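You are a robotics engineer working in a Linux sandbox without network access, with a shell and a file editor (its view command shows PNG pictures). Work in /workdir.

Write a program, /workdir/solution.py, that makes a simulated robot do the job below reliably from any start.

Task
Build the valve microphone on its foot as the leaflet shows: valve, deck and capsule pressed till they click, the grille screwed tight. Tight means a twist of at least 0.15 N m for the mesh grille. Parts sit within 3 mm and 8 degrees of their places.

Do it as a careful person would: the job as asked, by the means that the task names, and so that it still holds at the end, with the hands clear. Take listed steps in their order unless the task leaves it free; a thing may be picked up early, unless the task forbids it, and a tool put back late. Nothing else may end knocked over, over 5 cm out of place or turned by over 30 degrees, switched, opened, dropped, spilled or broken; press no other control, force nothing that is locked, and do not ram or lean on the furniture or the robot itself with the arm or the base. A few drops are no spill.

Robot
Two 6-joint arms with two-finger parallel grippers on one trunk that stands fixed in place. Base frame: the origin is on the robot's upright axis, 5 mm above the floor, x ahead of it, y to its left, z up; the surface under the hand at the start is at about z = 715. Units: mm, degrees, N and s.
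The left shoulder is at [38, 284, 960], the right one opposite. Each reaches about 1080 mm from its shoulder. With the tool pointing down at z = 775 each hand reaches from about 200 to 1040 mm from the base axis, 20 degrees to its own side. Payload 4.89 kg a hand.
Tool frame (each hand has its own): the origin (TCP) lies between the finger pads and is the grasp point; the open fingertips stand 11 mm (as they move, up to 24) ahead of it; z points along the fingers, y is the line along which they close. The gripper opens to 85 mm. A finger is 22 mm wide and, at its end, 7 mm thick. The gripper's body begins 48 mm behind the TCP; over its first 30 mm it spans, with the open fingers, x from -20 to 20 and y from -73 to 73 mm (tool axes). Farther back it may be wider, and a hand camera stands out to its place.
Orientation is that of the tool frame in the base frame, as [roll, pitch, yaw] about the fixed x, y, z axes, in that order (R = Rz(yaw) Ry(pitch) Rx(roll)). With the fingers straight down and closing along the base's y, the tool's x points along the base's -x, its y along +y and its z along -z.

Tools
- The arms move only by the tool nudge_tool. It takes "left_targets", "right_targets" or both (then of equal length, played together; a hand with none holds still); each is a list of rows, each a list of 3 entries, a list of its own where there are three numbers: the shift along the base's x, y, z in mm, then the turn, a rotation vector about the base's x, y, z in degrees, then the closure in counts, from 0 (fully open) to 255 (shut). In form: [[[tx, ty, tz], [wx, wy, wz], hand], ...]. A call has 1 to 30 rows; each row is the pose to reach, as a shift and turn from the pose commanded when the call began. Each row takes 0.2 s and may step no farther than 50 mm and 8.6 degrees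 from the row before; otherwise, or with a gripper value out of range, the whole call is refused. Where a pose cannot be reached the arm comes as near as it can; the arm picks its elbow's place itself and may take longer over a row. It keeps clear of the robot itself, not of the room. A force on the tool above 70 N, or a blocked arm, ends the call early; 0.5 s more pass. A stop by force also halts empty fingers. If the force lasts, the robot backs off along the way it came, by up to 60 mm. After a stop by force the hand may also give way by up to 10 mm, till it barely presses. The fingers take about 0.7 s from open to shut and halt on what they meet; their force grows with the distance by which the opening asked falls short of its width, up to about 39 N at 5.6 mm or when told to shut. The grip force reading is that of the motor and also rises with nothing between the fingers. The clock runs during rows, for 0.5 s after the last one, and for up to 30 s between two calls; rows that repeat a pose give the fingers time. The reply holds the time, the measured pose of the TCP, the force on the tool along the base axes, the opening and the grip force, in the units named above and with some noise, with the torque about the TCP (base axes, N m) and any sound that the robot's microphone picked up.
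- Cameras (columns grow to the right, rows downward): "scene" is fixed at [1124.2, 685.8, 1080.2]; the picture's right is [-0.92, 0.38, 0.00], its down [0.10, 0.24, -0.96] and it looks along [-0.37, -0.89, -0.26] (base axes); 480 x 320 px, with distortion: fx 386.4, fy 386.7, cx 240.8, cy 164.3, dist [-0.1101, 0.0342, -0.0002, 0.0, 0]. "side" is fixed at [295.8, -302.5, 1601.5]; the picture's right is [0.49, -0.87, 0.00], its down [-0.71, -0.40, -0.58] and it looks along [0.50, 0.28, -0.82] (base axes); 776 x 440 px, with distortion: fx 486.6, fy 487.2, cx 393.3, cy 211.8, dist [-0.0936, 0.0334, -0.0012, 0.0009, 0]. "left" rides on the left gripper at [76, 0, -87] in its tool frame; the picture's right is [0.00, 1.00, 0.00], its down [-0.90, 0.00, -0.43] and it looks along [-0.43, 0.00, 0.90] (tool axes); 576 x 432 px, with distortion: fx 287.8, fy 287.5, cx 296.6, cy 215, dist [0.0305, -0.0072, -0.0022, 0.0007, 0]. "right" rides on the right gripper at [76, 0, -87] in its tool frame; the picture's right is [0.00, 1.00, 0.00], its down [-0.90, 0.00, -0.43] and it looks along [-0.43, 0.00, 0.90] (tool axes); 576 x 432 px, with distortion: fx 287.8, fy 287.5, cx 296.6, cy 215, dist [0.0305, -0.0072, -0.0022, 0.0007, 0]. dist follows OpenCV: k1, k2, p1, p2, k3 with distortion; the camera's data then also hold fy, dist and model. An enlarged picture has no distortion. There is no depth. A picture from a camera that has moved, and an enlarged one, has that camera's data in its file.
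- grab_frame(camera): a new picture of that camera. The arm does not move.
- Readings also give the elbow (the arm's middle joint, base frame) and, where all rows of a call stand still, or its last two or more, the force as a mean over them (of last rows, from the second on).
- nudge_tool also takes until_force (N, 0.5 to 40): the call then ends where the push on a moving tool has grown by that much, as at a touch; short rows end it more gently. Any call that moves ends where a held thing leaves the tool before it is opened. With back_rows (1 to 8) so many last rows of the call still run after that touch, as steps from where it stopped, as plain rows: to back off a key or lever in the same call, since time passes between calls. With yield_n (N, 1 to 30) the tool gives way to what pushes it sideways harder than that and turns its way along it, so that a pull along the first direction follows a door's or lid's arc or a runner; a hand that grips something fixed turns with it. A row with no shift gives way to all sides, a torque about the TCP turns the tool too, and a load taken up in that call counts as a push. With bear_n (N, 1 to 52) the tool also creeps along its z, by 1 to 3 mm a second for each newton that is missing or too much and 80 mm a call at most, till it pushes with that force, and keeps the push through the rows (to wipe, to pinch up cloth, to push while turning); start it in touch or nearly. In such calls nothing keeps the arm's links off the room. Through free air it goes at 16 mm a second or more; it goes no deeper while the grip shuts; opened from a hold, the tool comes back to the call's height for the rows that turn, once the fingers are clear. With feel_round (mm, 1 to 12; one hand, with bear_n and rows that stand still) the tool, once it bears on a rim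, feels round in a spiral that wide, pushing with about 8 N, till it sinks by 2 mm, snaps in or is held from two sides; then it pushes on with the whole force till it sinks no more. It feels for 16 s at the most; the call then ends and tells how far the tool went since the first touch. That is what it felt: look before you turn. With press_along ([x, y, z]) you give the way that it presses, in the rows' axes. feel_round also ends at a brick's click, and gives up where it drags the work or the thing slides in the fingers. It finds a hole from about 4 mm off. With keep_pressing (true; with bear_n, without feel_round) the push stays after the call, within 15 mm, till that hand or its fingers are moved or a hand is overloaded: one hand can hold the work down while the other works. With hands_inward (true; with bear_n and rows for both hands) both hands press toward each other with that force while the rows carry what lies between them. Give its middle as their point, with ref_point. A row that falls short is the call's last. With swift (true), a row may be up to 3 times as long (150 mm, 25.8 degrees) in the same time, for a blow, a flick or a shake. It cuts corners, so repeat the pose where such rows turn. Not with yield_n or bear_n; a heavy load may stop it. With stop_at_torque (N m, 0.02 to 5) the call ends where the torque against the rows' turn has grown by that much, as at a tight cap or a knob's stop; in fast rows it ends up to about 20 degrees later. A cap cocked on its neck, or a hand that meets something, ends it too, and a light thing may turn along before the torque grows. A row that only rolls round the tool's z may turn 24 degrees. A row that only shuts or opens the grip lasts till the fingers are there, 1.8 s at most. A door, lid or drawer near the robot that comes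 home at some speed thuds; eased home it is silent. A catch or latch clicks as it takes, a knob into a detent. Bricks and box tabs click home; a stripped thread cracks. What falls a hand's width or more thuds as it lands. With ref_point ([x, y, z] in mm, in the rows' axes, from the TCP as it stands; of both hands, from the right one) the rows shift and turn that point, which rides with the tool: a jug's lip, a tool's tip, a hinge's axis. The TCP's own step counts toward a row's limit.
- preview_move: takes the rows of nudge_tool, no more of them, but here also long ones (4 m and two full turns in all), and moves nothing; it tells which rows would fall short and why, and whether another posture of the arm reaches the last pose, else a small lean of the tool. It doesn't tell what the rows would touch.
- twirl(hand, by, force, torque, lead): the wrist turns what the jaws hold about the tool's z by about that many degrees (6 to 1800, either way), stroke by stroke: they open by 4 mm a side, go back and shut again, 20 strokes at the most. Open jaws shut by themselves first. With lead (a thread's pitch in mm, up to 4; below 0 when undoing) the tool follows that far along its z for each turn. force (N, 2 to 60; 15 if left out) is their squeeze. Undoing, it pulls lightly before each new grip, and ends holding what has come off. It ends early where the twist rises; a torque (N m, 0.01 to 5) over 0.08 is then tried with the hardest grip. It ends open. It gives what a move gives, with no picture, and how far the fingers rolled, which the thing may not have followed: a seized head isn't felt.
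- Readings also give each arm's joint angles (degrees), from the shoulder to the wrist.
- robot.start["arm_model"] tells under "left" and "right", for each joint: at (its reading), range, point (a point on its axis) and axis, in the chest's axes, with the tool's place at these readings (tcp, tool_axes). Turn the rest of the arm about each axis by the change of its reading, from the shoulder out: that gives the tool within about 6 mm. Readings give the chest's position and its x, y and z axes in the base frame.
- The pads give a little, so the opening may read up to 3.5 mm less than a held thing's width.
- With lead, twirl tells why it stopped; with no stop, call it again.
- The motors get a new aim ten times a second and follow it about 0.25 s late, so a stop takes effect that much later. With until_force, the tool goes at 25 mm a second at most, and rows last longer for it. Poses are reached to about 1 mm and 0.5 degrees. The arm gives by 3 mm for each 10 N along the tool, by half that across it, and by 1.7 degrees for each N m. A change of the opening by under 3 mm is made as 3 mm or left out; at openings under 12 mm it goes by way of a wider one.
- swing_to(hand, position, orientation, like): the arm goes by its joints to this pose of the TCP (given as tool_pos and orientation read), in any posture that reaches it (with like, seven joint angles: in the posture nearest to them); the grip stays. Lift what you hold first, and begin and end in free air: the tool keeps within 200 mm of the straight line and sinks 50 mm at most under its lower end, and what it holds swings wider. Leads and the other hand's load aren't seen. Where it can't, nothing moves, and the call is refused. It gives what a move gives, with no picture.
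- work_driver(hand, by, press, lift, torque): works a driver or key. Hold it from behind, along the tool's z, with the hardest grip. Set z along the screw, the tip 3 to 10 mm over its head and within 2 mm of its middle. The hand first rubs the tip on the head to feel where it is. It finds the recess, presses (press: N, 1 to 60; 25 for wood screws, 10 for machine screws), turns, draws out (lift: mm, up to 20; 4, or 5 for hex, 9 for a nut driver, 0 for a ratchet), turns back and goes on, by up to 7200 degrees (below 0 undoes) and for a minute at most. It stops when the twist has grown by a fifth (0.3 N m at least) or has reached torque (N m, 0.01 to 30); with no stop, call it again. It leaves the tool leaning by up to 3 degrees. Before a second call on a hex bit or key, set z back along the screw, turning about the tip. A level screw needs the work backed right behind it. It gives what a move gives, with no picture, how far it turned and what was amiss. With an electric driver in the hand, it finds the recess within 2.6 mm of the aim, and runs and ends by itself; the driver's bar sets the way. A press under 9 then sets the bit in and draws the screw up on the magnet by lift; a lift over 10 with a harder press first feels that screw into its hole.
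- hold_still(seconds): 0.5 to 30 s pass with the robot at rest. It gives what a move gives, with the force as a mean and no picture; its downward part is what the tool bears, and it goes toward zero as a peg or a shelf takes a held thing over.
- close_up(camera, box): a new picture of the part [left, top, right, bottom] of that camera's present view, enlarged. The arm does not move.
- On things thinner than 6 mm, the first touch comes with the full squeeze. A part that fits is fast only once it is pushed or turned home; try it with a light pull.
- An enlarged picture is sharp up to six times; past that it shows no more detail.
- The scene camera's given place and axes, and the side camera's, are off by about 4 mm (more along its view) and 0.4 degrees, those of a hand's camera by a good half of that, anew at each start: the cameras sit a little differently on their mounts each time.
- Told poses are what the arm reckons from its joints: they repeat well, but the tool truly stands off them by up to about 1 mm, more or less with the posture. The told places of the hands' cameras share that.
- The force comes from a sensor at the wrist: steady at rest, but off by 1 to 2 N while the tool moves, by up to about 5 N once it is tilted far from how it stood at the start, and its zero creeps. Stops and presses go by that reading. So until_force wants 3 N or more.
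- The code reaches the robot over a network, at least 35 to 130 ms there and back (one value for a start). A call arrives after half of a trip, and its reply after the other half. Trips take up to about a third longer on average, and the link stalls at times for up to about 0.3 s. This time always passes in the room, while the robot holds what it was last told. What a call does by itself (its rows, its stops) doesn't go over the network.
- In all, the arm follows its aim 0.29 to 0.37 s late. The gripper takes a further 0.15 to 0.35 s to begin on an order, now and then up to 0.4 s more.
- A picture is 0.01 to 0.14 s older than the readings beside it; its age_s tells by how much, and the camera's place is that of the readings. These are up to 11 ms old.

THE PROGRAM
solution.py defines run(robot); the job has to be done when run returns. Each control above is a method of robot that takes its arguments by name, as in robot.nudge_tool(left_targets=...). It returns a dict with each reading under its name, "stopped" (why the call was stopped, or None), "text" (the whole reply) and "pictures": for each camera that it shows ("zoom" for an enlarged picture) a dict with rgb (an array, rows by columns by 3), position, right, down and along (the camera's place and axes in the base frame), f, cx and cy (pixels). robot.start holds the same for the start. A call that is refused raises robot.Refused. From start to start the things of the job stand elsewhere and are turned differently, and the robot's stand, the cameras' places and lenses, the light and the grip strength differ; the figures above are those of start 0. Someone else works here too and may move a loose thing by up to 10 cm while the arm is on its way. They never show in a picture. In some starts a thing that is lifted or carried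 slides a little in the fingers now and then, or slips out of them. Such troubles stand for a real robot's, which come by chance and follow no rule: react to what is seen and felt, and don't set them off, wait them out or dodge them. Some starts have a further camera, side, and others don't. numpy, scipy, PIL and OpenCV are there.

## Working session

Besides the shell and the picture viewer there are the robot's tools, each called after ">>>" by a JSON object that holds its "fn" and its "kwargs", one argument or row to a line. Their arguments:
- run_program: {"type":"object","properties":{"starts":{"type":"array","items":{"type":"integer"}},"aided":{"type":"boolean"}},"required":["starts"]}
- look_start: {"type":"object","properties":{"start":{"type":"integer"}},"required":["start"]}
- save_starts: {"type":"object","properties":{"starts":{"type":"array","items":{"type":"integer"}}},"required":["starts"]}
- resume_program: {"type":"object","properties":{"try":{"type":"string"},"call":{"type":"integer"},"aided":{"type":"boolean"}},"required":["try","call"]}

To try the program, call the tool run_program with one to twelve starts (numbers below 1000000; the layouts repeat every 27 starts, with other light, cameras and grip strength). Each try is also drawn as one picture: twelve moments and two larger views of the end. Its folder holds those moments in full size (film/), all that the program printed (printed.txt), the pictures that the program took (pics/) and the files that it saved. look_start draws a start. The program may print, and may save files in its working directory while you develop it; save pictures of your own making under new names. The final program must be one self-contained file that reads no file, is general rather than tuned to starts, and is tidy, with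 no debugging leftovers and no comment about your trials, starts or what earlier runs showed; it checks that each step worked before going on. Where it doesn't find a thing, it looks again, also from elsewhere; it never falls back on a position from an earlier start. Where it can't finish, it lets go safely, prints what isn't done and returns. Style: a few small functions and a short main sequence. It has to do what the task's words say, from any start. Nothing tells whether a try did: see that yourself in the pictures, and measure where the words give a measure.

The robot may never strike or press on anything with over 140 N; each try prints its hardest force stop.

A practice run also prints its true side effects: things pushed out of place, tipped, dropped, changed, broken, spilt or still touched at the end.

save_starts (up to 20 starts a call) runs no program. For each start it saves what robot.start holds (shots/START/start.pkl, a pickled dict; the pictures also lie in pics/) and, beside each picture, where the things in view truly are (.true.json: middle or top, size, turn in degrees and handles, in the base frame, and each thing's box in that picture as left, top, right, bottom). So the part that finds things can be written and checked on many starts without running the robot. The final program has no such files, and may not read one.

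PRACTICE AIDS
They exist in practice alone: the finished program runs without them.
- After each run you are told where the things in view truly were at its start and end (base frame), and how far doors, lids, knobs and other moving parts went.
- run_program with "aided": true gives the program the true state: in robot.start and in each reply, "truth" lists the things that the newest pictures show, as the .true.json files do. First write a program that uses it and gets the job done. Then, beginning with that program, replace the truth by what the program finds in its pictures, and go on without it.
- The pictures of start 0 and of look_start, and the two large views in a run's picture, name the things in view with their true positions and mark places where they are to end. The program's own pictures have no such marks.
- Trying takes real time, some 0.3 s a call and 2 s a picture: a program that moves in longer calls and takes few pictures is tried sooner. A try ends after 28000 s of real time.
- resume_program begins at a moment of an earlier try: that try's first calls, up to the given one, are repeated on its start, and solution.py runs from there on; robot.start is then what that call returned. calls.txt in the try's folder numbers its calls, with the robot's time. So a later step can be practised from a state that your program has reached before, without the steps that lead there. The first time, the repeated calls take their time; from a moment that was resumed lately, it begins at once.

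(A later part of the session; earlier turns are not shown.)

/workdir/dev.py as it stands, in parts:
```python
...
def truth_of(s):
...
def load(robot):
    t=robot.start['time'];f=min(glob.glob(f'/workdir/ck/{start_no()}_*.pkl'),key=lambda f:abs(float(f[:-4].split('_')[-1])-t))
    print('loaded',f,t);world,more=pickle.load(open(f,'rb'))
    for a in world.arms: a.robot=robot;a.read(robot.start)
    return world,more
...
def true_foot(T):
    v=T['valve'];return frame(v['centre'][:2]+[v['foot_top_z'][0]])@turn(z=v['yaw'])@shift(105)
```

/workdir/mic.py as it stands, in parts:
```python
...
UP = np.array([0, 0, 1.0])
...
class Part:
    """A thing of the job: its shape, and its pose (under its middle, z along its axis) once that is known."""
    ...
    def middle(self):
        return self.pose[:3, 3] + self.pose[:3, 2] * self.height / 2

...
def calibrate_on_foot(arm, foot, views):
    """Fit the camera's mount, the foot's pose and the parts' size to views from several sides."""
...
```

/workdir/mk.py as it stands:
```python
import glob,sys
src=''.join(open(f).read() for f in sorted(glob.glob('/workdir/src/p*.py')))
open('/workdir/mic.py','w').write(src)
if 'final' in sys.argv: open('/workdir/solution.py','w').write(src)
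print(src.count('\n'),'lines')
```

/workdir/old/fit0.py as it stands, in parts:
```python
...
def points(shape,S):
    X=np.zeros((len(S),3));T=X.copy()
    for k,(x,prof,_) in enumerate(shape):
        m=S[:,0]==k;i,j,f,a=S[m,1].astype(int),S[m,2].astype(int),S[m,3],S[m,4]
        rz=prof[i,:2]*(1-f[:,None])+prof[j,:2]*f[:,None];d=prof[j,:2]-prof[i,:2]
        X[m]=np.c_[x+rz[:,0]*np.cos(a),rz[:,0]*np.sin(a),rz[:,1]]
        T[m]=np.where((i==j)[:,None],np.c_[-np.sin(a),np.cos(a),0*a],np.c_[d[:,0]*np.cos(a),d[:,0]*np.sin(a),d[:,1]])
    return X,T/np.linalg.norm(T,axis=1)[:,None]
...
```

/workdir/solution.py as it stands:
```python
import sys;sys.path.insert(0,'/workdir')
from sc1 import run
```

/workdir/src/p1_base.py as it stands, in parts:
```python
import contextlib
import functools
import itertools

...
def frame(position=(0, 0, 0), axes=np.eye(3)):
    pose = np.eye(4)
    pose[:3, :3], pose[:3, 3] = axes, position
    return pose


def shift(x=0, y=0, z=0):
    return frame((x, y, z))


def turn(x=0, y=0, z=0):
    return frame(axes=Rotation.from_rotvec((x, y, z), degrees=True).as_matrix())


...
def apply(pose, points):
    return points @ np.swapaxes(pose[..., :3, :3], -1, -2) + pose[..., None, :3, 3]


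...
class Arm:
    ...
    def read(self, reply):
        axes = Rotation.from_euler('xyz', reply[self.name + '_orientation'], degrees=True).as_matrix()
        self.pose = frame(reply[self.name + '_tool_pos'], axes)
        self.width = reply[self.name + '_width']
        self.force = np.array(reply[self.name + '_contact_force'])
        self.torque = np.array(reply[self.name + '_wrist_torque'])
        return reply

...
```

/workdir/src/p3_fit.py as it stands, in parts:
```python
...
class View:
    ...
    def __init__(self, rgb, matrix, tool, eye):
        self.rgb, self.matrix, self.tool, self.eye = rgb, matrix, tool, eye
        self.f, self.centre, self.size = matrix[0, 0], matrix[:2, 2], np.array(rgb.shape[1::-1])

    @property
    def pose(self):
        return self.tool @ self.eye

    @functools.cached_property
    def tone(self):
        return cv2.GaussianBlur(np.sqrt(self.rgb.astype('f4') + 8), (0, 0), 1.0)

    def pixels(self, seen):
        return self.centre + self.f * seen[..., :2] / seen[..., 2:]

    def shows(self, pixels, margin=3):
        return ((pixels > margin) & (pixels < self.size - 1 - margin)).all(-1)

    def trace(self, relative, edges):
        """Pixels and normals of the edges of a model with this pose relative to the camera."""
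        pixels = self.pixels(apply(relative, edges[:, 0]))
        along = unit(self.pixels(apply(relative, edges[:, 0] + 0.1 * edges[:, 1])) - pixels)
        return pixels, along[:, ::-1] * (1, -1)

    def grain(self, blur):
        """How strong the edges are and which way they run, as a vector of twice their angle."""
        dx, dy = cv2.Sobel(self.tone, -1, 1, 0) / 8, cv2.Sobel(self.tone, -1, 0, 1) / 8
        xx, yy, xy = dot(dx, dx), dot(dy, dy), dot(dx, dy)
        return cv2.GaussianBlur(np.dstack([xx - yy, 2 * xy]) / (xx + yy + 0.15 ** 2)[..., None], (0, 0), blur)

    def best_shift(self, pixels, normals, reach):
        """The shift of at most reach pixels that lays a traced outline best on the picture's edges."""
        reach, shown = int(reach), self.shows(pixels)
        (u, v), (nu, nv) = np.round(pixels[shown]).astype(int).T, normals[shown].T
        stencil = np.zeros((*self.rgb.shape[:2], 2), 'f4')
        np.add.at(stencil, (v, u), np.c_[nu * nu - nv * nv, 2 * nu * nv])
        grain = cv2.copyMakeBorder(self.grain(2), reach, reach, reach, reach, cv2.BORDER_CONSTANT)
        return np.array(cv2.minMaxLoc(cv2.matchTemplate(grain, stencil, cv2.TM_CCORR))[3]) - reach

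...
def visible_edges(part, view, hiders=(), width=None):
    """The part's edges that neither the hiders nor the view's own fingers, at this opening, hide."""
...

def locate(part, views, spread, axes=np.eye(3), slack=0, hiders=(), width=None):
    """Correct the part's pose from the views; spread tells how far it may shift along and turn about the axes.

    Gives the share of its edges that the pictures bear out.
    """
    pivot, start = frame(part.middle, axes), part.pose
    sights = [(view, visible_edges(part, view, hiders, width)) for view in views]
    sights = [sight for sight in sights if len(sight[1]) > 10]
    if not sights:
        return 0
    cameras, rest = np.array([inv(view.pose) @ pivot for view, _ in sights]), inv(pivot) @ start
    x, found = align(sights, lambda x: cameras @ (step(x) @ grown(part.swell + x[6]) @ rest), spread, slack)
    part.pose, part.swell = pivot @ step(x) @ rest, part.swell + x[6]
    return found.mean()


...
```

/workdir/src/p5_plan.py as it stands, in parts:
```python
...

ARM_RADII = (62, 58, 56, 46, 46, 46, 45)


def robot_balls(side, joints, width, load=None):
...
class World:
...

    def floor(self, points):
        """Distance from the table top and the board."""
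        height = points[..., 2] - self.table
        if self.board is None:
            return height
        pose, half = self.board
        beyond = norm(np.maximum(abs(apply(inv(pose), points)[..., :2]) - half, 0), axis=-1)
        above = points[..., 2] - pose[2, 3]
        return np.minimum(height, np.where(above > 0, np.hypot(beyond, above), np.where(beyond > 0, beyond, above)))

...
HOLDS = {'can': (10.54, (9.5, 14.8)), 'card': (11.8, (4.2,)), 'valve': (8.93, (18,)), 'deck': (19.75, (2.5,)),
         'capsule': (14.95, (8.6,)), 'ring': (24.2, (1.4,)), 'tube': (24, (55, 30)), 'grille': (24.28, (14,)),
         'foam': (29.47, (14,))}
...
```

View /workdir/v/a.png

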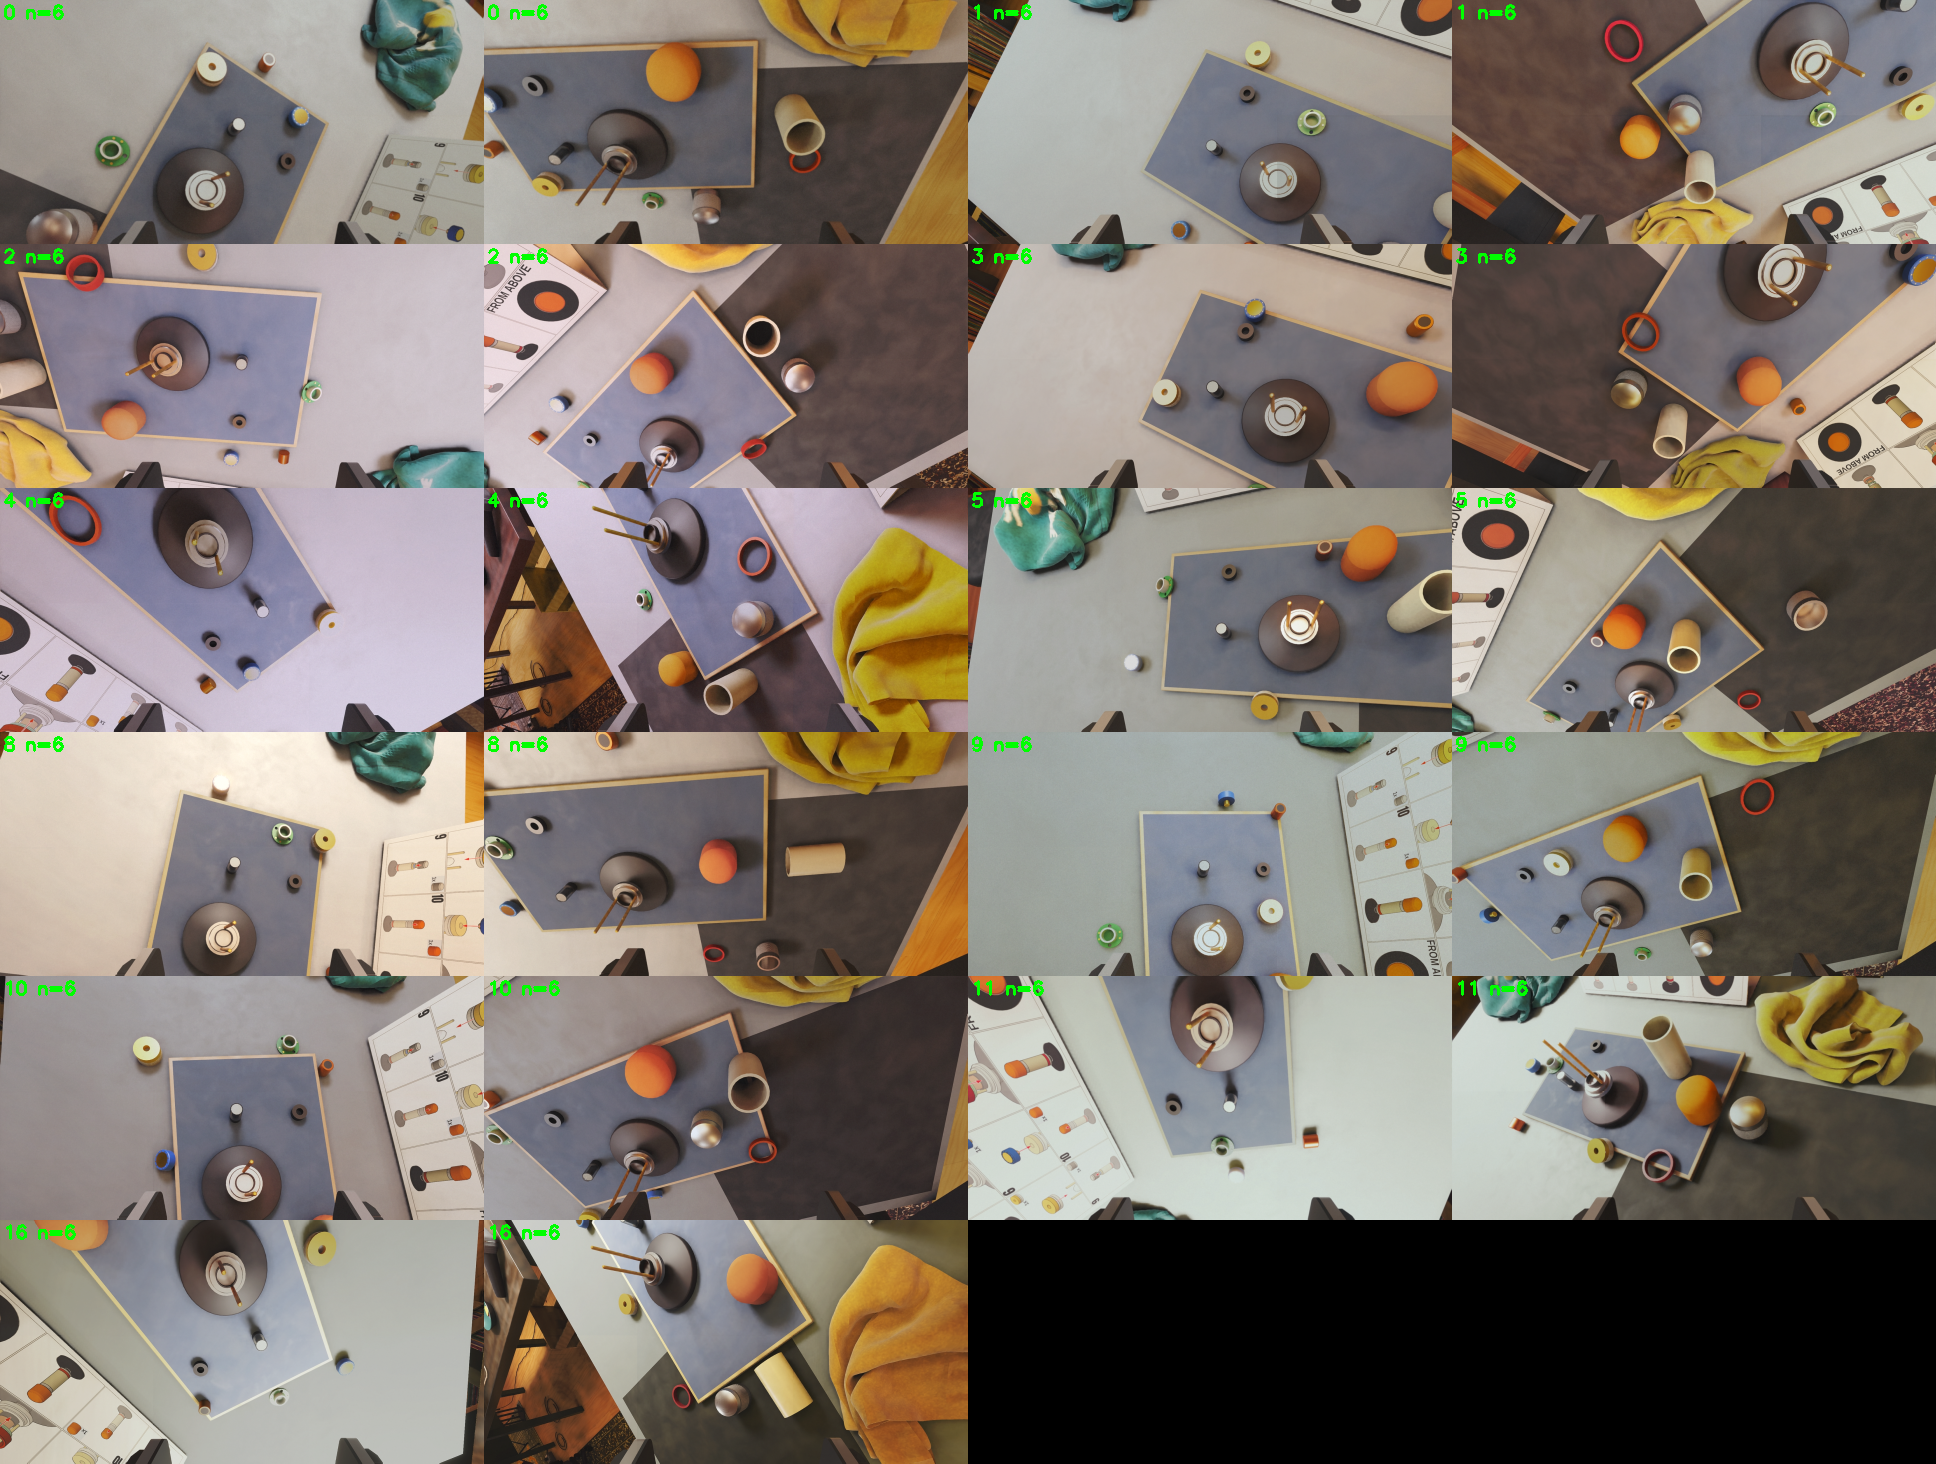

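```bash
cd /workdir && mkdir -p bak && cp -r src bak/src_ctx4 && python3 - <<'E'
import re
p='src/p3_fit.py';s=open(p).read()
s=s.replace('''    def best_shift(self''','''    @functools.cached_property
    def sketch(self):
        """The grain, blurred so that an edge counts from a millimetre or two away."""
        return self.grain(2.2)

    @functools.cached_property
    def bustle(self):
        """Where edges of all directions lie close together, at an eighth of the size."""
        grain = cv2.resize(np.dstack([self.sketch, norm(self.sketch, axis=2)]), None, None, 1 / 8, 1 / 8, cv2.INTER_AREA)
        grain = cv2.GaussianBlur(grain, (0, 0), self.f / 260)
        return grain[..., 2] - norm(grain[..., :2], axis=2)

    def match(self, pose, edges, moves):
        """How well edges with this pose lie on those of the picture, after each of the moves."""
        relative = inv(self.pose) @ pose
        nu, nv = self.trace(relative, edges)[1].T
        seen = apply(relative, edges[:, 0]).astype('f4') + (moves @ self.pose[:3, :3]).astype('f4')[:, None]
        pixels = np.float32(self.f) / np.maximum(seen[..., 2:], 1) * seen[..., :2] + self.centre.astype('f4')
        grain = cv2.remap(self.sketch, pixels, None, cv2.INTER_NEAREST)
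        return grain.reshape(len(moves), -1) @ np.c_[nu * nu - nv * nv, 2 * nu * nv].astype('f4').ravel()

    def best_shift(self''')
s=s.replace("def locate(part, views, spread, axes=np.eye(3), slack=0, hiders=(), width=None):","def locate(part, views, spread, axes=np.eye(3), hiders=(), width=None, **search):")
s=s.replace("@ rest), spread, slack)","@ rest), spread, **search)")
open(p,'w').write(s)
E
cat > src/p6_find.py <<'E'


# ---------------------------------------------------------------- finding things

def square(half, spacing):
    """Level shifts on a grid."""
    steps = np.arange(-half, half + 1e-6, spacing)
    return np.stack(np.meshgrid(steps, steps, [0], indexing='ij'), -1).reshape(len(steps), len(steps), 3)


def busy_spots(views, points, count):
    """The points of a level grid that look most like small things in all views."""
    total = looks = 0
    for view in views:
        pixels = view.pixels(apply(inv(view.pose), points))
        total = total + np.sqrt(cv2.remap(view.bustle, pixels.astype('f4') / 8, None, cv2.INTER_LINEAR) + 1e-6)
        looks = looks + view.shows(pixels, 0)
    busy = cv2.GaussianBlur(total / (looks + 0.5), (0, 0), 1)
    peaks = (busy == ndimage.maximum_filter(busy, 7)) & (looks > 1)
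    return points[peaks][np.argsort(-busy[peaks])[:count]]


def sweep(part, views, moves, hiders=()):
    """The best of the part's poses after these moves, and how well it matches the views."""
    total, looks = np.zeros(len(moves)), 1
    for view in views:
        if view.shows(view.pixels(apply(inv(view.pose), part.middle[None])))[0]:
            edges = visible_edges(part, view, hiders)
            edges = edges[::len(edges) // 120 + 1]
            if len(edges) > 10:
                total, looks = total + view.match(part.pose, edges, moves) / len(edges), looks + 1
    return total.max() / looks, shift(*moves[total.argmax()]) @ part.pose
E
python3 mk.py && cat > t6.py <<'E'
import sys,time
from dev import *
for n in map(int,sys.argv[1:]):
    w=pickle.load(open(f'data/w{n}.pkl','rb'));T=truth_of(n);F=true_foot(T)
    views=[s.view for s in w.scans[:6]];t=time.time()
    sp=busy_spots(views,square(600,6)+(750,0,w.table+55),40)
    d=norm(sp[:,:2]-F[:2,3],axis=1)
    res=[]
    moves=np.vstack([square(24,3).reshape(-1,3)+UP*z for z in(-12,-6,0,6)])
    feet=[Part('foot',s) for s in(.94,1,1.06)]
    for p in sp:
        best=[]
        for f in feet:
            f.pose=shift(*p[:2],w.table+14);best.append((*sweep(f,views,moves),f.size))
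        res.append(max(best,key=lambda b:b[0]))
    res.sort(key=lambda b:-b[0])
    print(n,'rank',d.argmin(),d.min().round(),[(round(r[0],2),(r[1][:3,3]-F[:3,3]).round(),r[2]) for r in res[:3]],round(T['foot']['size'][0]/116,2) if 'foot' in T else None,round(time.time()-t,1))
E
python3 t6.py 0 1 2 3 4 5 6 8 9 10 11 16
```

```text
855 lines
0 rank 7 21.0 [(np.float64(0.22), array([ 2.,  3., -4.]), 1.06), (np.float64(0.16), array([ 50., 174., -10.]), 0.94), (np.float64(0.16), array([ 131., -261.,  -10.]), 0.94)] 1.08 3.6
1 rank 3 60.0 [(np.float64(0.14), array([-255.,   10.,  -12.]), 1), (np.float64(0.14), array([-291.,  -23.,    6.]), 1.06), (np.float64(0.14), array([-168.,   16.,   -6.]), 1)] None 3.2
2 rank 7 17.0 [(np.float64(0.27), array([ 2., -2., -6.]), 0.94), (np.float64(0.16), array([ -58., -251.,  -12.]), 1.06), (np.float64(0.15), array([-121., -137.,    0.]), 0.94)] 0.95 3.9
3 rank 2 25.0 [(np.float64(0.32), array([-2., -4., -4.]), 1.06), (np.float64(0.17), array([-107., -106.,    2.]), 1), (np.float64(0.16), array([ -98., -115.,  -10.]), 1)] 1.04 3.2
4 rank 17 20.0 [(np.float64(0.22), array([-4.,  0., -6.]), 1.06), (np.float64(0.12), array([-256.,   54.,    6.]), 1.06), (np.float64(0.12), array([-139., -255.,  -12.]), 0.94)] None 4.0
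5 rank 8 29.0 [(np.float64(0.2), array([ -0.,  -4., -10.]), 1.06), (np.float64(0.19), array([-261., -166.,  -10.]), 1.06), (np.float64(0.13), array([-54., -94.,   2.]), 1)] None 3.6
6 rank 0 30.0 [(np.float64(0.28), array([-4.,  3., -6.]), 1), (np.float64(0.16), array([-133.,   42.,  -12.]), 1.06), (np.float64(0.16), array([-133.,   42.,  -12.]), 1.06)] 0.97 3.9
8 rank 24 27.0 [(np.float64(0.24), array([-222.,   63.,  -10.]), 1), (np.float64(0.23), array([-6., -3., -4.]), 1), (np.float64(0.21), array([-285.,  -51.,  -10.]), 1)] 0.93 4.4
9 rank 4 22.0 [(np.float64(0.3), array([-4.,  2.,  2.]), 0.94), (np.float64(0.2), array([ -85., -139.,   20.]), 1), (np.float64(0.15), array([-130., -262.,    2.]), 1)] 0.92 4.1
10 rank 2 7.0 [(np.float64(0.34), array([-3.,  3.,  0.]), 1.06), (np.float64(0.14), array([ -78., -198.,    0.]), 1), (np.float64(0.14), array([ 138., -279.,    0.]), 0.94)] 1.02 4.2
11 rank 16 28.0 [(np.float64(0.18), array([ 3., -0., -2.]), 1.06), (np.float64(0.17), array([-252.,   -0.,   -8.]), 1), (np.float64(0.13), array([-129., -243.,   -8.]), 0.94)] None 3.2
16 rank 8 12.0 [(np.float64(0.18), array([-181.,  162.,  -10.]), 0.94), (np.float64(0.17), array([ 2., -0., -4.]), 1), (np.float64(0.13), array([-22.,  78.,   8.]), 0.94)] None 3.8
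```

```bash
cd /workdir && cat > vs.py <<'E'
import sys
from dev import *
rows=[]
for n in sys.argv[1:]:
    w=pickle.load(open(f'data/w{n}.pkl','rb'))
    rows.append(np.hstack([cv2.resize(s.view.rgb[...,::-1],None,fx=.55,fy=.55,interpolation=cv2.INTER_AREA) for s in w.scans[:6]]))
cv2.imwrite('v/a.png',np.vstack(rows))
for n in range(20):
    try: F=true_foot(truth_of(n));print(n,F[:3,3].round(),end='; ')
    except Exception as e: print(n,'?',end='; ')
E
python3 vs.py 1 5 8 11 16
```

```text
0 [811. -60. 727.]; 1 [828.  92. 739.]; 2 [766. 224. 729.]; 3 [770.  25. 737.]; 4 [ 811. -309.  734.]; 5 [864. 232. 725.]; 6 [805. -87. 742.]; 7 ?; 8 [738. -63. 727.]; 9 [ 736. -131.  723.]; 10 [729. -78. 725.]; 11 [ 756. -123.  741.]; 12 [818. 338. 739.]; 13 [ 788. -119.  731.]; 14 [ 764. -176.  738.]; 15 ?; 16 [ 805. -252.  740.]; 17 [750. -63. 724.]; 18 [881. 203. 736.]; 19 [806. -13. 725.]; 
```

View /workdir/v/a.png

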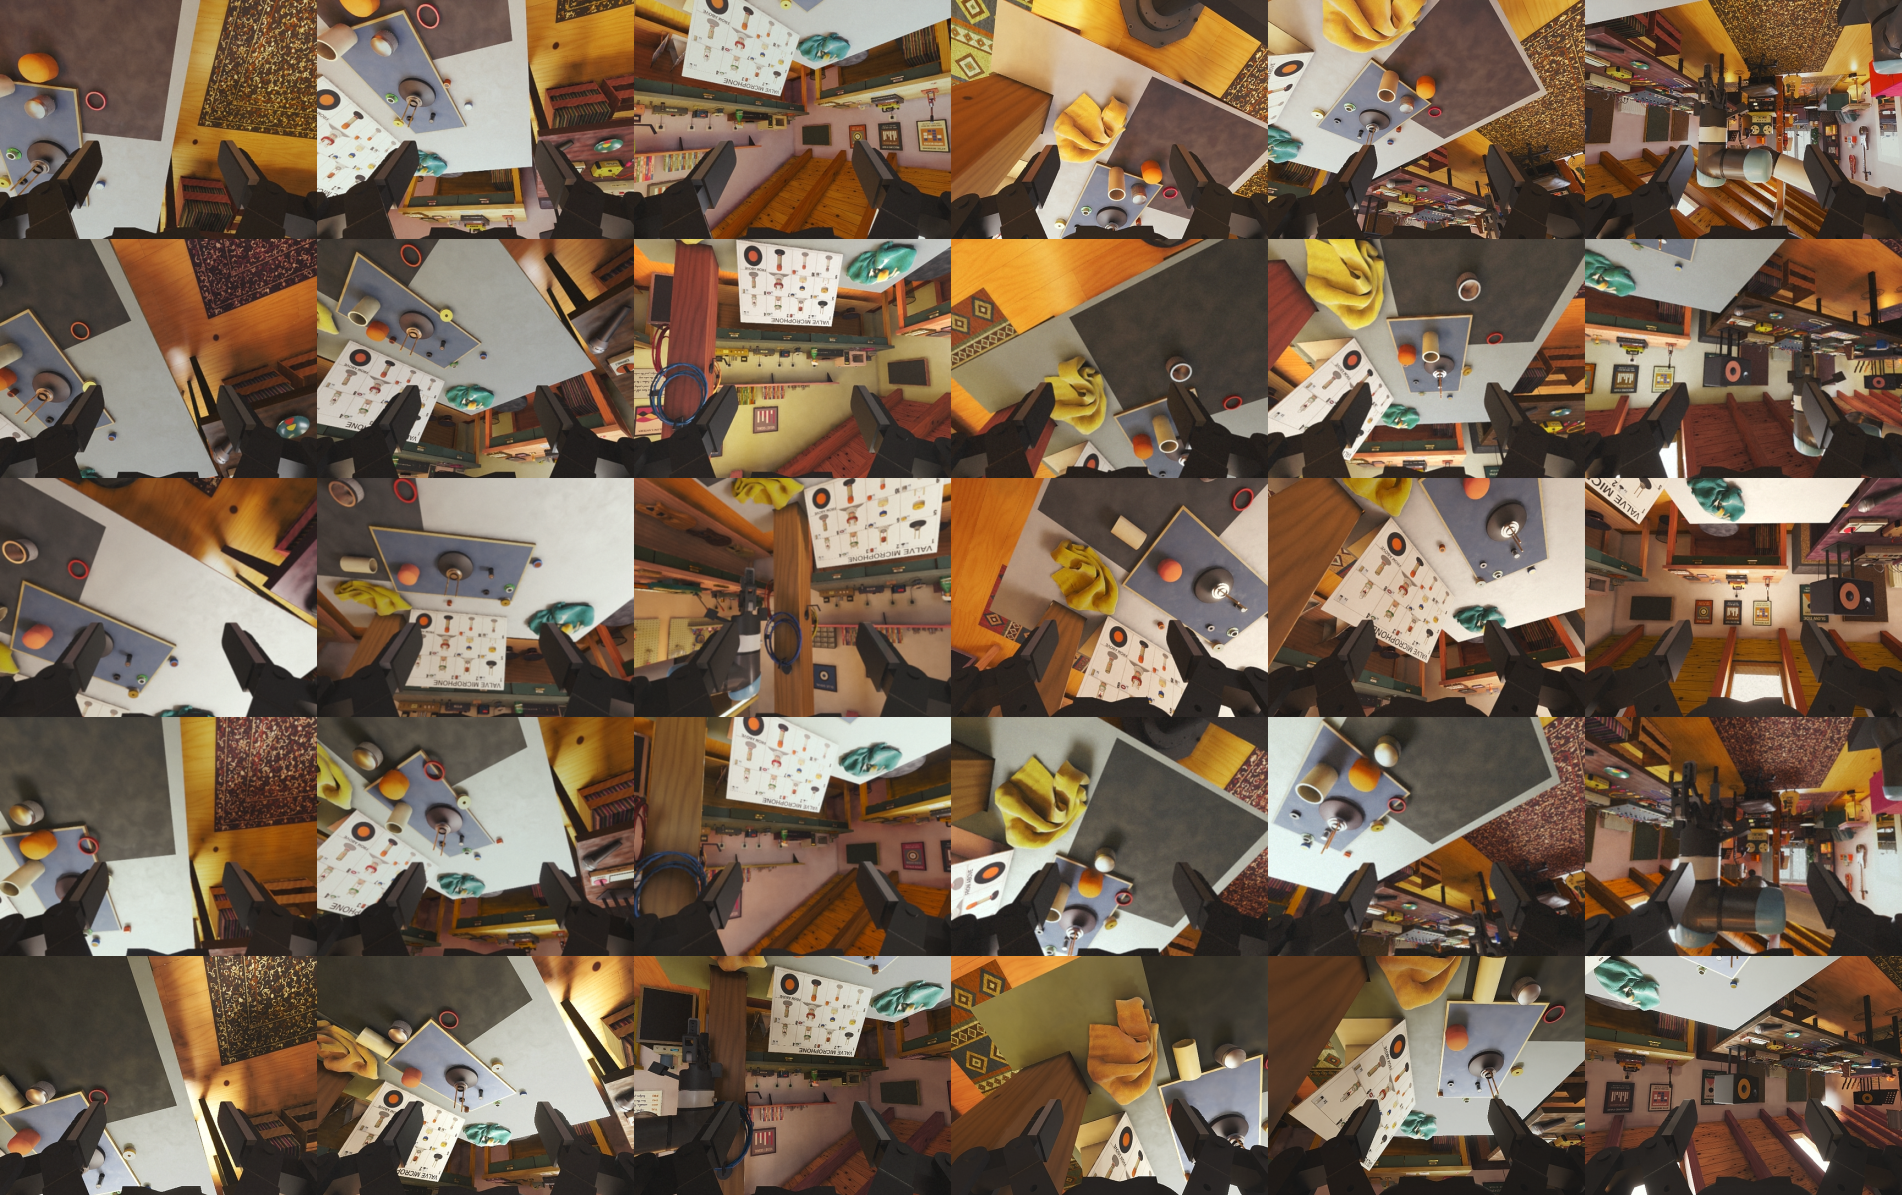

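```bash
cd /workdir && cat > t6.py <<'E'
import sys,time
from dev import *
for n in map(int,sys.argv[1:]):
    w=pickle.load(open(f'data/w{n}.pkl','rb'));T=truth_of(n);F=true_foot(T)
    views=[s.view for s in w.scans];t=time.time()
    pts=square(600,10)+(750,0,w.table+12);tot=looks=0
    for v in views:
        seen=apply(inv(v.pose),pts);px=v.pixels(seen);ok=v.shows(px)&(seen[...,2]>0)&(px[...,1]<270)
        c=np.log(cv2.remap(v.rgb,px.astype('f4'),None,cv2.INTER_LINEAR)+20.)
        tot=tot+ok*np.maximum(c[...,2]-c[...,:2].max(-1),-.05);looks=looks+ok
    b=cv2.GaussianBlur(tot/(looks+.5),(0,0),7);p=pts.reshape(-1,3)[b.argmax()]
    pk=(b==ndimage.maximum_filter(b,15));
    print(n,'blue',(p-F[:3,3]).round(),np.sort(b[pk])[::-1][:3].round(3),end=' ')
    res=[]
    moves=np.vstack([square(40,4).reshape(-1,3)+UP*z for z in(-8,0)])
    feet=[Part('foot',s) for s in(.94,1,1.06)]
    for q in (square(480,80)+(750,0,0)).reshape(-1,3):
        if not 450<q[0]<1100: continue
        best=[]
        for f in feet:
            f.pose=shift(*q[:2],w.table+16);best.append((*sweep(f,[views[i] for i in (0,1,3,4)],moves),f.size))
        res.append(max(best,key=lambda b:b[0]))
    res.sort(key=lambda b:-b[0])
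    print([(round(float(r[0]),2),(r[1][:3,3]-F[:3,3]).round().tolist()) for r in res[:3]],round(time.time()-t,1))
E
python3 t6.py 0 1 2 3 4 5 6 8 9 10 11 16
```

```text
0 blue [109.  60.  -0.] [0.02 0.   0.  ] [(0.22, [3.0, -0.0, -4.0]), (0.17, [43.0, 176.0, -4.0]), (0.16, [23.0, -152.0, -4.0])] 5.7
1 blue [122. -22.  -2.] [ 0.02  0.02 -0.  ] [(0.28, [-2.0, -0.0, -6.0]), (0.14, [-170.0, 16.0, 2.0]), (0.13, [-358.0, -488.0, -6.0])] 6.3
2 blue [ 24. 116.  -2.] [0.07 0.   0.  ] [(0.26, [0.0, -0.0, -6.0]), (0.15, [-64.0, -256.0, -6.0]), (0.15, [-56.0, -252.0, -6.0])] 6.6
3 blue [120. -35.  -0.] [ 0.   -0.   -0.01] [(0.32, [-4.0, -1.0, -4.0]), (0.18, [-100.0, -105.0, -4.0]), (0.15, [-284.0, -97.0, -4.0])] 6.8
4 blue [129. -51.  -2.] [0.05 0.04 0.03] [(0.23, [-5.0, 1.0, -6.0]), (0.11, [-21.0, 13.0, 2.0]), (0.11, [-181.0, 165.0, -6.0])] 4.9
5 blue [96. 68.  0.] [0.02 0.   0.  ] [(0.21, [6.0, -4.0, -4.0]), (0.2, [-2.0, -0.0, -4.0]), (0.19, [-262.0, -164.0, -4.0])] 5.0
6 blue [-655.  447.   -2.] [-0. -0. -0.] [(0.29, [-3.0, 3.0, -6.0]), (0.2, [-15.0, 7.0, 2.0]), (0.16, [-135.0, 43.0, -6.0])] 7.0
8 blue [92. 53. -0.] [ 0.01 -0.   -0.  ] [(0.23, [-4.0, -5.0, -4.0]), (0.21, [-224.0, 67.0, -4.0]), (0.15, [120.0, -297.0, -4.0])] 6.6
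9 blue [84. 81. 12.] [0.04 0.03 0.  ] [(0.26, [-6.0, 3.0, 8.0]), (0.2, [-6.0, 11.0, 8.0]), (0.16, [-86.0, -141.0, 16.0])] 5.1
10 blue [101.  58.  10.] [0.03 0.   0.  ] [(0.28, [-3.0, 2.0, 6.0]), (0.14, [125.0, -286.0, 14.0]), (0.14, [-19.0, 18.0, 14.0])] 4.8
11 blue [114. -27.   2.] [ 0.01  0.01 -0.  ] [(0.17, [2.0, 3.0, -2.0]), (0.17, [2.0, -1.0, -2.0]), (0.15, [-254.0, -1.0, -2.0])] 7.0
16 blue [-105.    2.    0.] [0.02 0.01 0.  ] [(0.17, [-183.0, 164.0, -4.0]), (0.17, [1.0, -0.0, -4.0]), (0.13, [-135.0, 368.0, 4.0])] 5.4
```

```bash
cd /workdir && python3 - <<'E'
p='src/p3_fit.py';s=open(p).read()
s=s.replace("return self.grain(2.2)","return self.grain(max(1.3, self.f / 400))")
open(p,'w').write(s)
p='src/p6_find.py';s=open(p).read()
s=s.replace("edges = visible_edges(part, view, hiders)","edges = visible_edges(part, view, hiders, 85)")
s=s.replace("""            if len(edges) > 10:
                total, looks = total + view.match(part.pose, edges, moves) / len(edges), looks + 1""","""            if len(edges) > 10:
                total, looks = total + view.match(part.pose, edges, moves) / max(len(edges), 60), looks + 1""")
s+='''

def best_of(part, poses, views, moves, hiders=()):
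    """Give the part the pose, of these and their shifts, that matches best; tells how well."""
    results = []
    for part.pose in poses:
        results.append(sweep(part, views, moves, hiders))
    score, part.pose = max(results, key=lambda result: result[0])
    return score


def spin_round(part, views, hiders=()):
    """Find how a part with two rods or holes is turned about its axis."""
    best_of(part, [part.pose @ turn(z=angle) for angle in range(0, 180, 6)], views, square(3, 1.5).reshape(-1, 3), hiders)


def likely_feet(views, places, sizes):
    """Fits of the foot near these places, the likeliest first."""
    moves = np.vstack([square(40, 3.2).reshape(-1, 3) + UP * z for z in (-5, 3)])
    feet = [copy.copy(foot) for foot in [Part('foot', size) for size in sizes] for _ in places]
    scores = [best_of(foot, [frame(place)], views, moves) for foot, place in zip(feet, itertools.cycle(places))]
    feet = [feet[k] for k in np.argsort(scores)[-8:]]
    for foot in feet:
        spin_round(foot, views)
        foot.support = locate(foot, views, [5, 5, 8, 0.1, 0.1, 8, 4], width=85, reaches=(4, 3, 2, 1.4, 1, 0.7))
    return sorted(feet, key=lambda foot: -foot.support)
'''
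open(p,'w').write(s)
p='src/p1_base.py';s=open(p).read()
s=s.replace("import contextlib\n","import contextlib\nimport copy\n")
open(p,'w').write(s)
E
python3 mk.py; cat > t6.py <<'E'
import sys,time
from dev import *
for n in map(int,sys.argv[1:]):
    w=pickle.load(open(f'data/w{n}.pkl','rb'));T=truth_of(n);F=true_foot(T)
    views=[s.view for s in w.scans];t=time.time()
    feet=likely_feet([v for v in views if v.pose[2,2]<-.8],(square(480,80)+(780,0,w.table+14))[3:-3].reshape(-1,3),(.94,1,1.06))
    def yaw(P): d=inv(F)@P;return round((np.degrees(np.arctan2(d[1,0],d[0,0]))+90)%180-90)
    print(n,[(round(float(f.support),2),(f.pose[:3,3]-F[:3,3]).round().tolist(),yaw(f.pose),round(float(f.size*(1+f.swell/100)),2)) for f in feet[:1]+[f for f in feet if norm(f.pose[:3,3]-F[:3,3])>30][:1]],round(time.time()-t,1))
E
python3 t6.py 0 1 2 3 4 5 & python3 t6.py 6 8 9 10 11 16; wait
```

```text
882 lines
0 [(0.53, [1.0, -0.0, 0.0], 3, 1.09), (0.36, [165.0, -217.0, -5.0], 7, 1.14)] 5.9
1 [(0.87, [-1.0, -2.0, -0.0], -1, 0.97), (0.0, [146.0, -1.0, 2.0], -2, 1.06)] 6.0
2 [(0.75, [7.0, -6.0, -15.0], 3, 0.99), (0.58, [261.0, 12.0, 24.0], -24, 1.01)] 6.0
3 [(0.82, [-3.0, -3.0, 1.0], 0, 1.05), (0.69, [199.0, -62.0, -11.0], -17, 1.1)] 5.5
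4 [(0.77, [-6.0, 2.0, 1.0], 0, 1.02), (0.64, [231.0, 425.0, -9.0], 88, 0.98)] 5.4
5 [(0.71, [132.0, 89.0, -3.0], -53, 1.07), (0.71, [132.0, 89.0, -3.0], -53, 1.07)] 4.5
6 [(0.75, [-6.0, 2.0, -7.0], -1, 0.96), (0.51, [74.0, 419.0, 3.0], 1, 1.14)] 7.0
8 [(0.68, [-5.0, -5.0, -0.0], 3, 0.95), (0.46, [179.0, -83.0, 1.0], -6, 0.91)] 6.7
9 [(0.65, [306.0, 301.0, -19.0], -44, 0.89), (0.65, [306.0, 301.0, -19.0], -44, 0.89)] 5.5
10 [(0.47, [-7.0, 6.0, 10.0], 3, 0.98), (0.36, [103.0, -43.0, 7.0], 71, 0.94)] 5.2
11 [(0.5, [211.0, -56.0, 1.0], 24, 0.9), (0.5, [211.0, -56.0, 1.0], 24, 0.9)] 5.6
16 [(0.77, [0.0, 0.0, 3.0], 69, 0.96), (0.34, [-7.0, -34.0, 9.0], -16, 1.03)] 5.2
```

```bash
cd /workdir && python3 - <<'E'
p='src/p6_find.py';s=open(p).read()
s=s.replace("""        foot.support = locate(foot, views, [5, 5, 8, 0.1, 0.1, 8, 4], width=85, reaches=(4, 3, 2, 1.4, 1, 0.7))
    return sorted(feet, key=lambda foot: -foot.support)""","""        locate(foot, views, [5, 5, 8, 0.1, 0.1, 8, 4], width=85, reaches=(4, 3, 2, 1.4, 1, 0.7))
    feet = [Part('foot', foot.size * (1 + foot.swell / 100), foot.pose @ shift(z=-foot.swell * foot.height / 200))
            for foot in feet]
    for foot in feet:
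        foot.support = sweep(foot, views, np.zeros((1, 3)))[0]
    return sorted(feet, key=lambda foot: -foot.support)""")
open(p,'w').write(s)
E
sed -i 's/<-.8/<-.5/' t6.py; python3 mk.py; python3 t6.py 0 1 2 3 4 5 & python3 t6.py 6 8 9 10 11 16; wait
```

```text
886 lines
0 [(0.39, [3.0, 0.0, -2.0], 0, 1.07), (0.2, [22.0, -152.0, -10.0], -57, 1.16)] 11.9
1 [(0.46, [-1.0, -2.0, -2.0], 0, 0.97), (0.19, [-70.0, -329.0, -14.0], 81, 0.85)] 12.6
2 [(0.4, [3.0, -3.0, -7.0], 1, 0.97), (0.2, [-56.0, -252.0, -7.0], 72, 0.94)] 11.6
3 [(0.45, [-3.0, -3.0, -3.0], -1, 1.05), (0.23, [-106.0, -104.0, -12.0], 67, 1.24)] 13.5
4 [(0.36, [-4.0, 1.0, -3.0], 1, 1.03), (0.18, [229.0, 428.0, -6.0], -81, 0.99)] 10.7
5 [(0.32, [-1.0, -3.0, -1.0], 2, 0.96), (0.29, [33.0, -489.0, 6.0], -47, 1.07)] 9.9
6 [(0.35, [-5.0, 1.0, -1.0], -1, 0.97), (0.21, [-125.0, 43.0, -9.0], -74, 0.96)] 15.3
8 [(0.42, [-5.0, -5.0, -1.0], 4, 0.94), (0.22, [-222.0, 64.0, -6.0], -49, 0.99)] 12.8
9 [(0.4, [-1.0, -0.0, 1.0], -2, 0.93), (0.19, [-86.0, -140.0, 25.0], 65, 1.01)] 12.8
10 [(0.38, [-4.0, 2.0, 6.0], 1, 1.0), (0.18, [-73.0, -102.0, 1.0], 2, 0.99)] 9.4
11 [(0.3, [4.0, -1.0, -3.0], 1, 1.04), (0.21, [197.0, -390.0, 13.0], 3, 1.04)] 12.0
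16 [(0.34, [1.0, 0.0, 1.0], -1, 0.96), (0.21, [-182.0, 165.0, -3.0], 12, 0.95)] 10.1
```

```bash
cd /workdir && cat >> src/p6_find.py <<'E'


def find_board(foot, views):
    """The pose of the middle of the board under the foot, and half its length and width."""
    distances = np.arange(70, 330)
    rim = np.array([((x, y, 0), (0, 1, 0)) for x in (-6, 0) for y in range(-80, 81, 5)], float)
    lines = np.array([sum(view.match(pose @ shift(150), rim, np.outer(distances - 150, pose[:3, 0])) for view in views)
                      for pose in (foot.pose @ turn(z=angle) for angle in range(360))]).reshape(4, 90, -1)
    angle = lines.max(2).sum(0).argmax()
    ahead, behind = distances[lines[:, angle].argmax(1)].reshape(2, 2)
    return foot.pose @ turn(z=angle) @ shift(*(ahead - behind) / 2), (ahead + behind) / 2
E
python3 mk.py; cat > t7.py <<'E'
import sys,time
from dev import *
for n in map(int,sys.argv[1:]):
    w=pickle.load(open(f'data/w{n}.pkl','rb'));m=pickle.load(open(f'data/m{n}.pkl','rb'));T=truth_of(n);F=true_foot(T)
    views=[s.view for s in w.scans];t=time.time();arm=w.arms[m['k']]
    foot=likely_feet([v for v in views if v.pose[2,2]<-.5],(square(80,80)+(*F[:2,3],w.table+14)).reshape(-1,3),(.94,1,1.06))[0]
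    s0=locate(foot,m['foot'],[5,5,5,.1,.1,3,.01],width=85,slack=10,reaches=(2,1))
    for k in range(2):
        foot,found=calibrate_on_foot(arm,foot,m['foot'])
        for v in m['foot']+m['mos']: v.eye=arm.eye
    t=time.time();B,half=find_board(foot,m['mos']);d=inv(F)@B
    print(n,round(s0,2),round(found,2),(foot.pose[:3,3]-F[:3,3]),round(foot.size,3),foot.pose[:2,2]*57,'board',d[:2,3],round(np.degrees(np.arctan2(d[1,0],d[0,0])),1),half*2,round(time.time()-t,1),flush=True)
    w.parts['foot']=foot;w.board=B,half;w.table=foot.pose[2,3]-12
    pickle.dump((w,m['mos']),open(f'data/x{n}.pkl','wb'))
E
python3 t7.py 0 1 2 3 4 5 & python3 t7.py 6 8 9 10 11 16; wait
```

```text
897 lines
0 0.64 0.76 [ 2.55 -0.32  0.15] 1.075 [-0.01 -0.07] board [-1.73 27.56] -179.6 [414. 241.] 1.8
6 0.47 0.77 [-2.87  1.11  0.95] 0.964 [-0.04 -0.04] board [ 3.06 22.04] -0.3 [432. 224.] 1.8
1 0.64 0.84 [-1.29  0.15 -0.42] 0.973 [ 0.09 -0.03] board [ 1.09 24.31] -179.5 [424. 233.] 1.6
8 0.45 0.78 [-3.19 -3.66 -0.09] 0.931 [ 0.08 -0.05] board [ 5.19 26.  ] -179.6 [437. 250.] 1.6
2 0.38 0.82 [1.45 1.02 0.76] 0.941 [-0.06  0.04] board [-1.86 26.87] -179.5 [419. 247.] 1.6
9 0.69 0.82 [0.03 0.35 0.12] 0.922 [-0.05 -0.07] board [-0.48 24.28] -179.5 [420. 233.] 1.6
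3 0.79 0.85 [-3.23 -1.46  0.84] 1.041 [-0.03  0.04] board [ 3.2  26.61] -179.6 [432. 247.] 1.6
10 0.55 0.83 [-0.12 -1.02  0.47] 1.013 [-0.05 -0.02] board [ 0.72 26.08] -179.7 [422. 243.] 1.7
4 0.68 0.79 [-5.36 -1.08 -0.4 ] 1.028 [-0.19  0.27] board [ 5.14 25.14] -179.8 [446. 227.] 1.6
11 0.65 0.78 [ 3.22 -0.75 -0.9 ] 1.042 [0.02 0.04] board [-3.23 24.03] 179.9 [408. 227.] 1.7
5 0.49 0.81 [ 0.48 -0.74  0.7 ] 0.959 [ 0.01 -0.06] board [ 0.12 25.36] -179.9 [420. 235.] 1.7
16 0.67 0.82 [ 1.48  0.4  -0.15] 0.969 [0.03 0.03] board [-1.39 25.02] 179.8 [412. 245.] 1.6
```

```bash
cd /workdir && python3 - <<'E'
p='src/p5_plan.py';s=open(p).read()
s=s.replace('''    def floor(self, points):
        """Distance from the table top and the board."""
        height = points[..., 2] - self.table
        if self.board is None:
            return height
        pose, half = self.board
        beyond = norm(np.maximum(abs(apply(inv(pose), points)[..., :2]) - half, 0), axis=-1)
        above = points[..., 2] - pose[2, 3]
''','''    def beyond_board(self, points):
        pose, half = self.board
        return norm(np.maximum(abs(apply(inv(pose), points)[..., :2]) - half, 0), axis=-1)

    def level(self, points):
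        """The height of the table or the board under the points."""
        return self.table + BOARD_THICKNESS * (self.beyond_board(points) == 0)

    def floor(self, points):
        """Distance from the table top and the board."""
        height = points[..., 2] - self.table
        if self.board is None:
            return height
        beyond, above = self.beyond_board(points), height - BOARD_THICKNESS
''').replace("ARM_RADII = (62, 58, 56, 46, 46, 46, 45)\n","ARM_RADII = (62, 58, 56, 46, 46, 46, 45)\nBOARD_THICKNESS = 12\n")
open(p,'w').write(s)
E
python3 mk.py; cat > t8.py <<'E'
import sys,time
from dev import *
ims=[]
for n in map(int,sys.argv[1:]):
    w,views=pickle.load(open(f'data/x{n}.pkl','rb'));T=truth_of(n);foot=w.parts['foot']
    pts=square(450,6)+foot.pose[:3,3];out=[]
    for h in (12,45):
        pts[...,2]=w.level(pts)+h
        sp=busy_spots(views,pts,60)
        print(n,h,{k:(int(norm(sp[:,:2]-t['centre'][:2],axis=1).argmin()),int(norm(sp[:,:2]-t['centre'][:2],axis=1).min())) for k,t in T.items() if k in HOLDS})
E
python3 t8.py 0 1 2 3 4 5 6 8 9 10 11 16
```

```text
904 lines
0 12 {'can': (2, 9), 'card': (0, 10), 'ring': (8, 15), 'tube': (21, 10), 'foam': (39, 40), 'valve': (10, 2), 'deck': (6, 20), 'capsule': (4, 9), 'grille': (3, 28)}
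0 45 {'can': (5, 28), 'card': (2, 23), 'ring': (10, 28), 'tube': (11, 19), 'foam': (36, 32), 'valve': (9, 5), 'deck': (8, 39), 'capsule': (3, 17), 'grille': (1, 9)}
1 12 {'can': (4, 5), 'card': (0, 6), 'ring': (6, 7), 'tube': (14, 32), 'foam': (17, 30), 'valve': (5, 4), 'deck': (11, 24), 'capsule': (3, 8), 'grille': (2, 12)}
1 45 {'can': (18, 4), 'card': (4, 23), 'ring': (7, 20), 'tube': (13, 32), 'foam': (21, 22), 'valve': (14, 13), 'deck': (23, 60), 'capsule': (8, 14), 'grille': (3, 11)}
2 12 {'can': (1, 9), 'card': (7, 4), 'ring': (8, 18), 'tube': (11, 14), 'foam': (25, 18), 'valve': (12, 1), 'deck': (9, 17), 'capsule': (4, 8), 'grille': (2, 11)}
2 45 {'can': (10, 31), 'card': (12, 4), 'ring': (11, 23), 'tube': (3, 10), 'foam': (17, 24), 'valve': (16, 1), 'deck': (15, 32), 'capsule': (7, 19), 'grille': (1, 9)}
3 12 {'can': (1, 4), 'card': (0, 4), 'ring': (2, 7), 'tube': (13, 15), 'foam': (32, 26), 'valve': (9, 0), 'deck': (8, 16), 'capsule': (5, 26), 'grille': (6, 11)}
3 45 {'can': (7, 21), 'card': (9, 9), 'ring': (6, 14), 'tube': (5, 15), 'foam': (27, 30), 'valve': (10, 7), 'deck': (15, 20), 'capsule': (3, 39), 'grille': (2, 2)}
4 12 {'can': (2, 5), 'card': (5, 10), 'ring': (3, 7), 'tube': (27, 30), 'foam': (28, 32), 'valve': (16, 4), 'deck': (7, 26), 'capsule': (4, 9), 'grille': (1, 14)}
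4 45 {'can': (3, 22), 'card': (4, 36), 'ring': (8, 10), 'tube': (7, 15), 'foam': (13, 77), 'valve': (17, 8), 'deck': (11, 37), 'capsule': (5, 22), 'grille': (1, 7)}
5 12 {'can': (1, 6), 'card': (8, 14), 'ring': (6, 12), 'tube': (9, 15), 'foam': (15, 36), 'valve': (7, 3), 'deck': (4, 17), 'capsule': (5, 11), 'grille': (2, 22)}
5 45 {'can': (4, 21), 'card': (6, 27), 'ring': (17, 29), 'tube': (5, 11), 'foam': (19, 28), 'valve': (9, 10), 'deck': (8, 13), 'capsule': (7, 25), 'grille': (2, 4)}
6 12 {'can': (1, 2), 'card': (3, 11), 'ring': (5, 11), 'tube': (16, 13), 'foam': (37, 31), 'valve': (18, 5), 'deck': (17, 10), 'capsule': (2, 11), 'grille': (12, 17)}
6 45 {'can': (2, 25), 'card': (2, 56), 'ring': (9, 22), 'tube': (5, 9), 'foam': (24, 31), 'valve': (20, 13), 'deck': (19, 28), 'capsule': (6, 26), 'grille': (7, 20)}
8 12 {'can': (4, 13), 'card': (0, 5), 'ring': (2, 11), 'tube': (14, 37), 'foam': (37, 17), 'valve': (13, 1), 'deck': (11, 16), 'capsule': (5, 8), 'grille': (3, 13)}
8 45 {'can': (7, 18), 'card': (3, 21), 'ring': (4, 31), 'tube': (11, 36), 'foam': (19, 31), 'valve': (14, 7), 'deck': (3, 63), 'capsule': (9, 21), 'grille': (2, 11)}
9 12 {'can': (3, 3), 'card': (2, 6), 'ring': (5, 10), 'tube': (16, 11), 'foam': (12, 23), 'valve': (6, 4), 'deck': (7, 8), 'capsule': (1, 2), 'grille': (4, 1)}
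9 45 {'can': (13, 20), 'card': (11, 18), 'ring': (6, 15), 'tube': (2, 12), 'foam': (7, 17), 'valve': (9, 7), 'deck': (14, 14), 'capsule': (12, 14), 'grille': (1, 17)}
10 12 {'can': (1, 4), 'card': (4, 3), 'ring': (0, 10), 'tube': (12, 19), 'foam': (34, 25), 'valve': (8, 3), 'deck': (6, 26), 'capsule': (5, 4), 'grille': (2, 18)}
10 45 {'can': (6, 25), 'card': (6, 74), 'ring': (4, 23), 'tube': (7, 10), 'foam': (24, 35), 'valve': (11, 8), 'deck': (9, 37), 'capsule': (12, 9), 'grille': (1, 8)}
11 12 {'can': (4, 16), 'card': (0, 8), 'ring': (1, 11), 'tube': (20, 23), 'foam': (26, 37), 'valve': (18, 0), 'deck': (5, 31), 'capsule': (0, 73), 'grille': (10, 13)}
11 45 {'can': (13, 39), 'card': (5, 17), 'ring': (2, 13), 'tube': (17, 17), 'foam': (25, 28), 'valve': (8, 5), 'deck': (7, 49), 'capsule': (5, 79), 'grille': (3, 11)}
16 12 {'can': (5, 3), 'card': (6, 6), 'ring': (3, 12), 'tube': (7, 43), 'foam': (32, 26), 'valve': (10, 1), 'deck': (4, 21), 'capsule': (1, 8), 'grille': (2, 7)}
16 45 {'can': (7, 15), 'card': (6, 17), 'ring': (4, 30), 'tube': (31, 39), 'foam': (12, 33), 'valve': (16, 1), 'deck': (9, 25), 'capsule': (2, 28), 'grille': (1, 8)}
```

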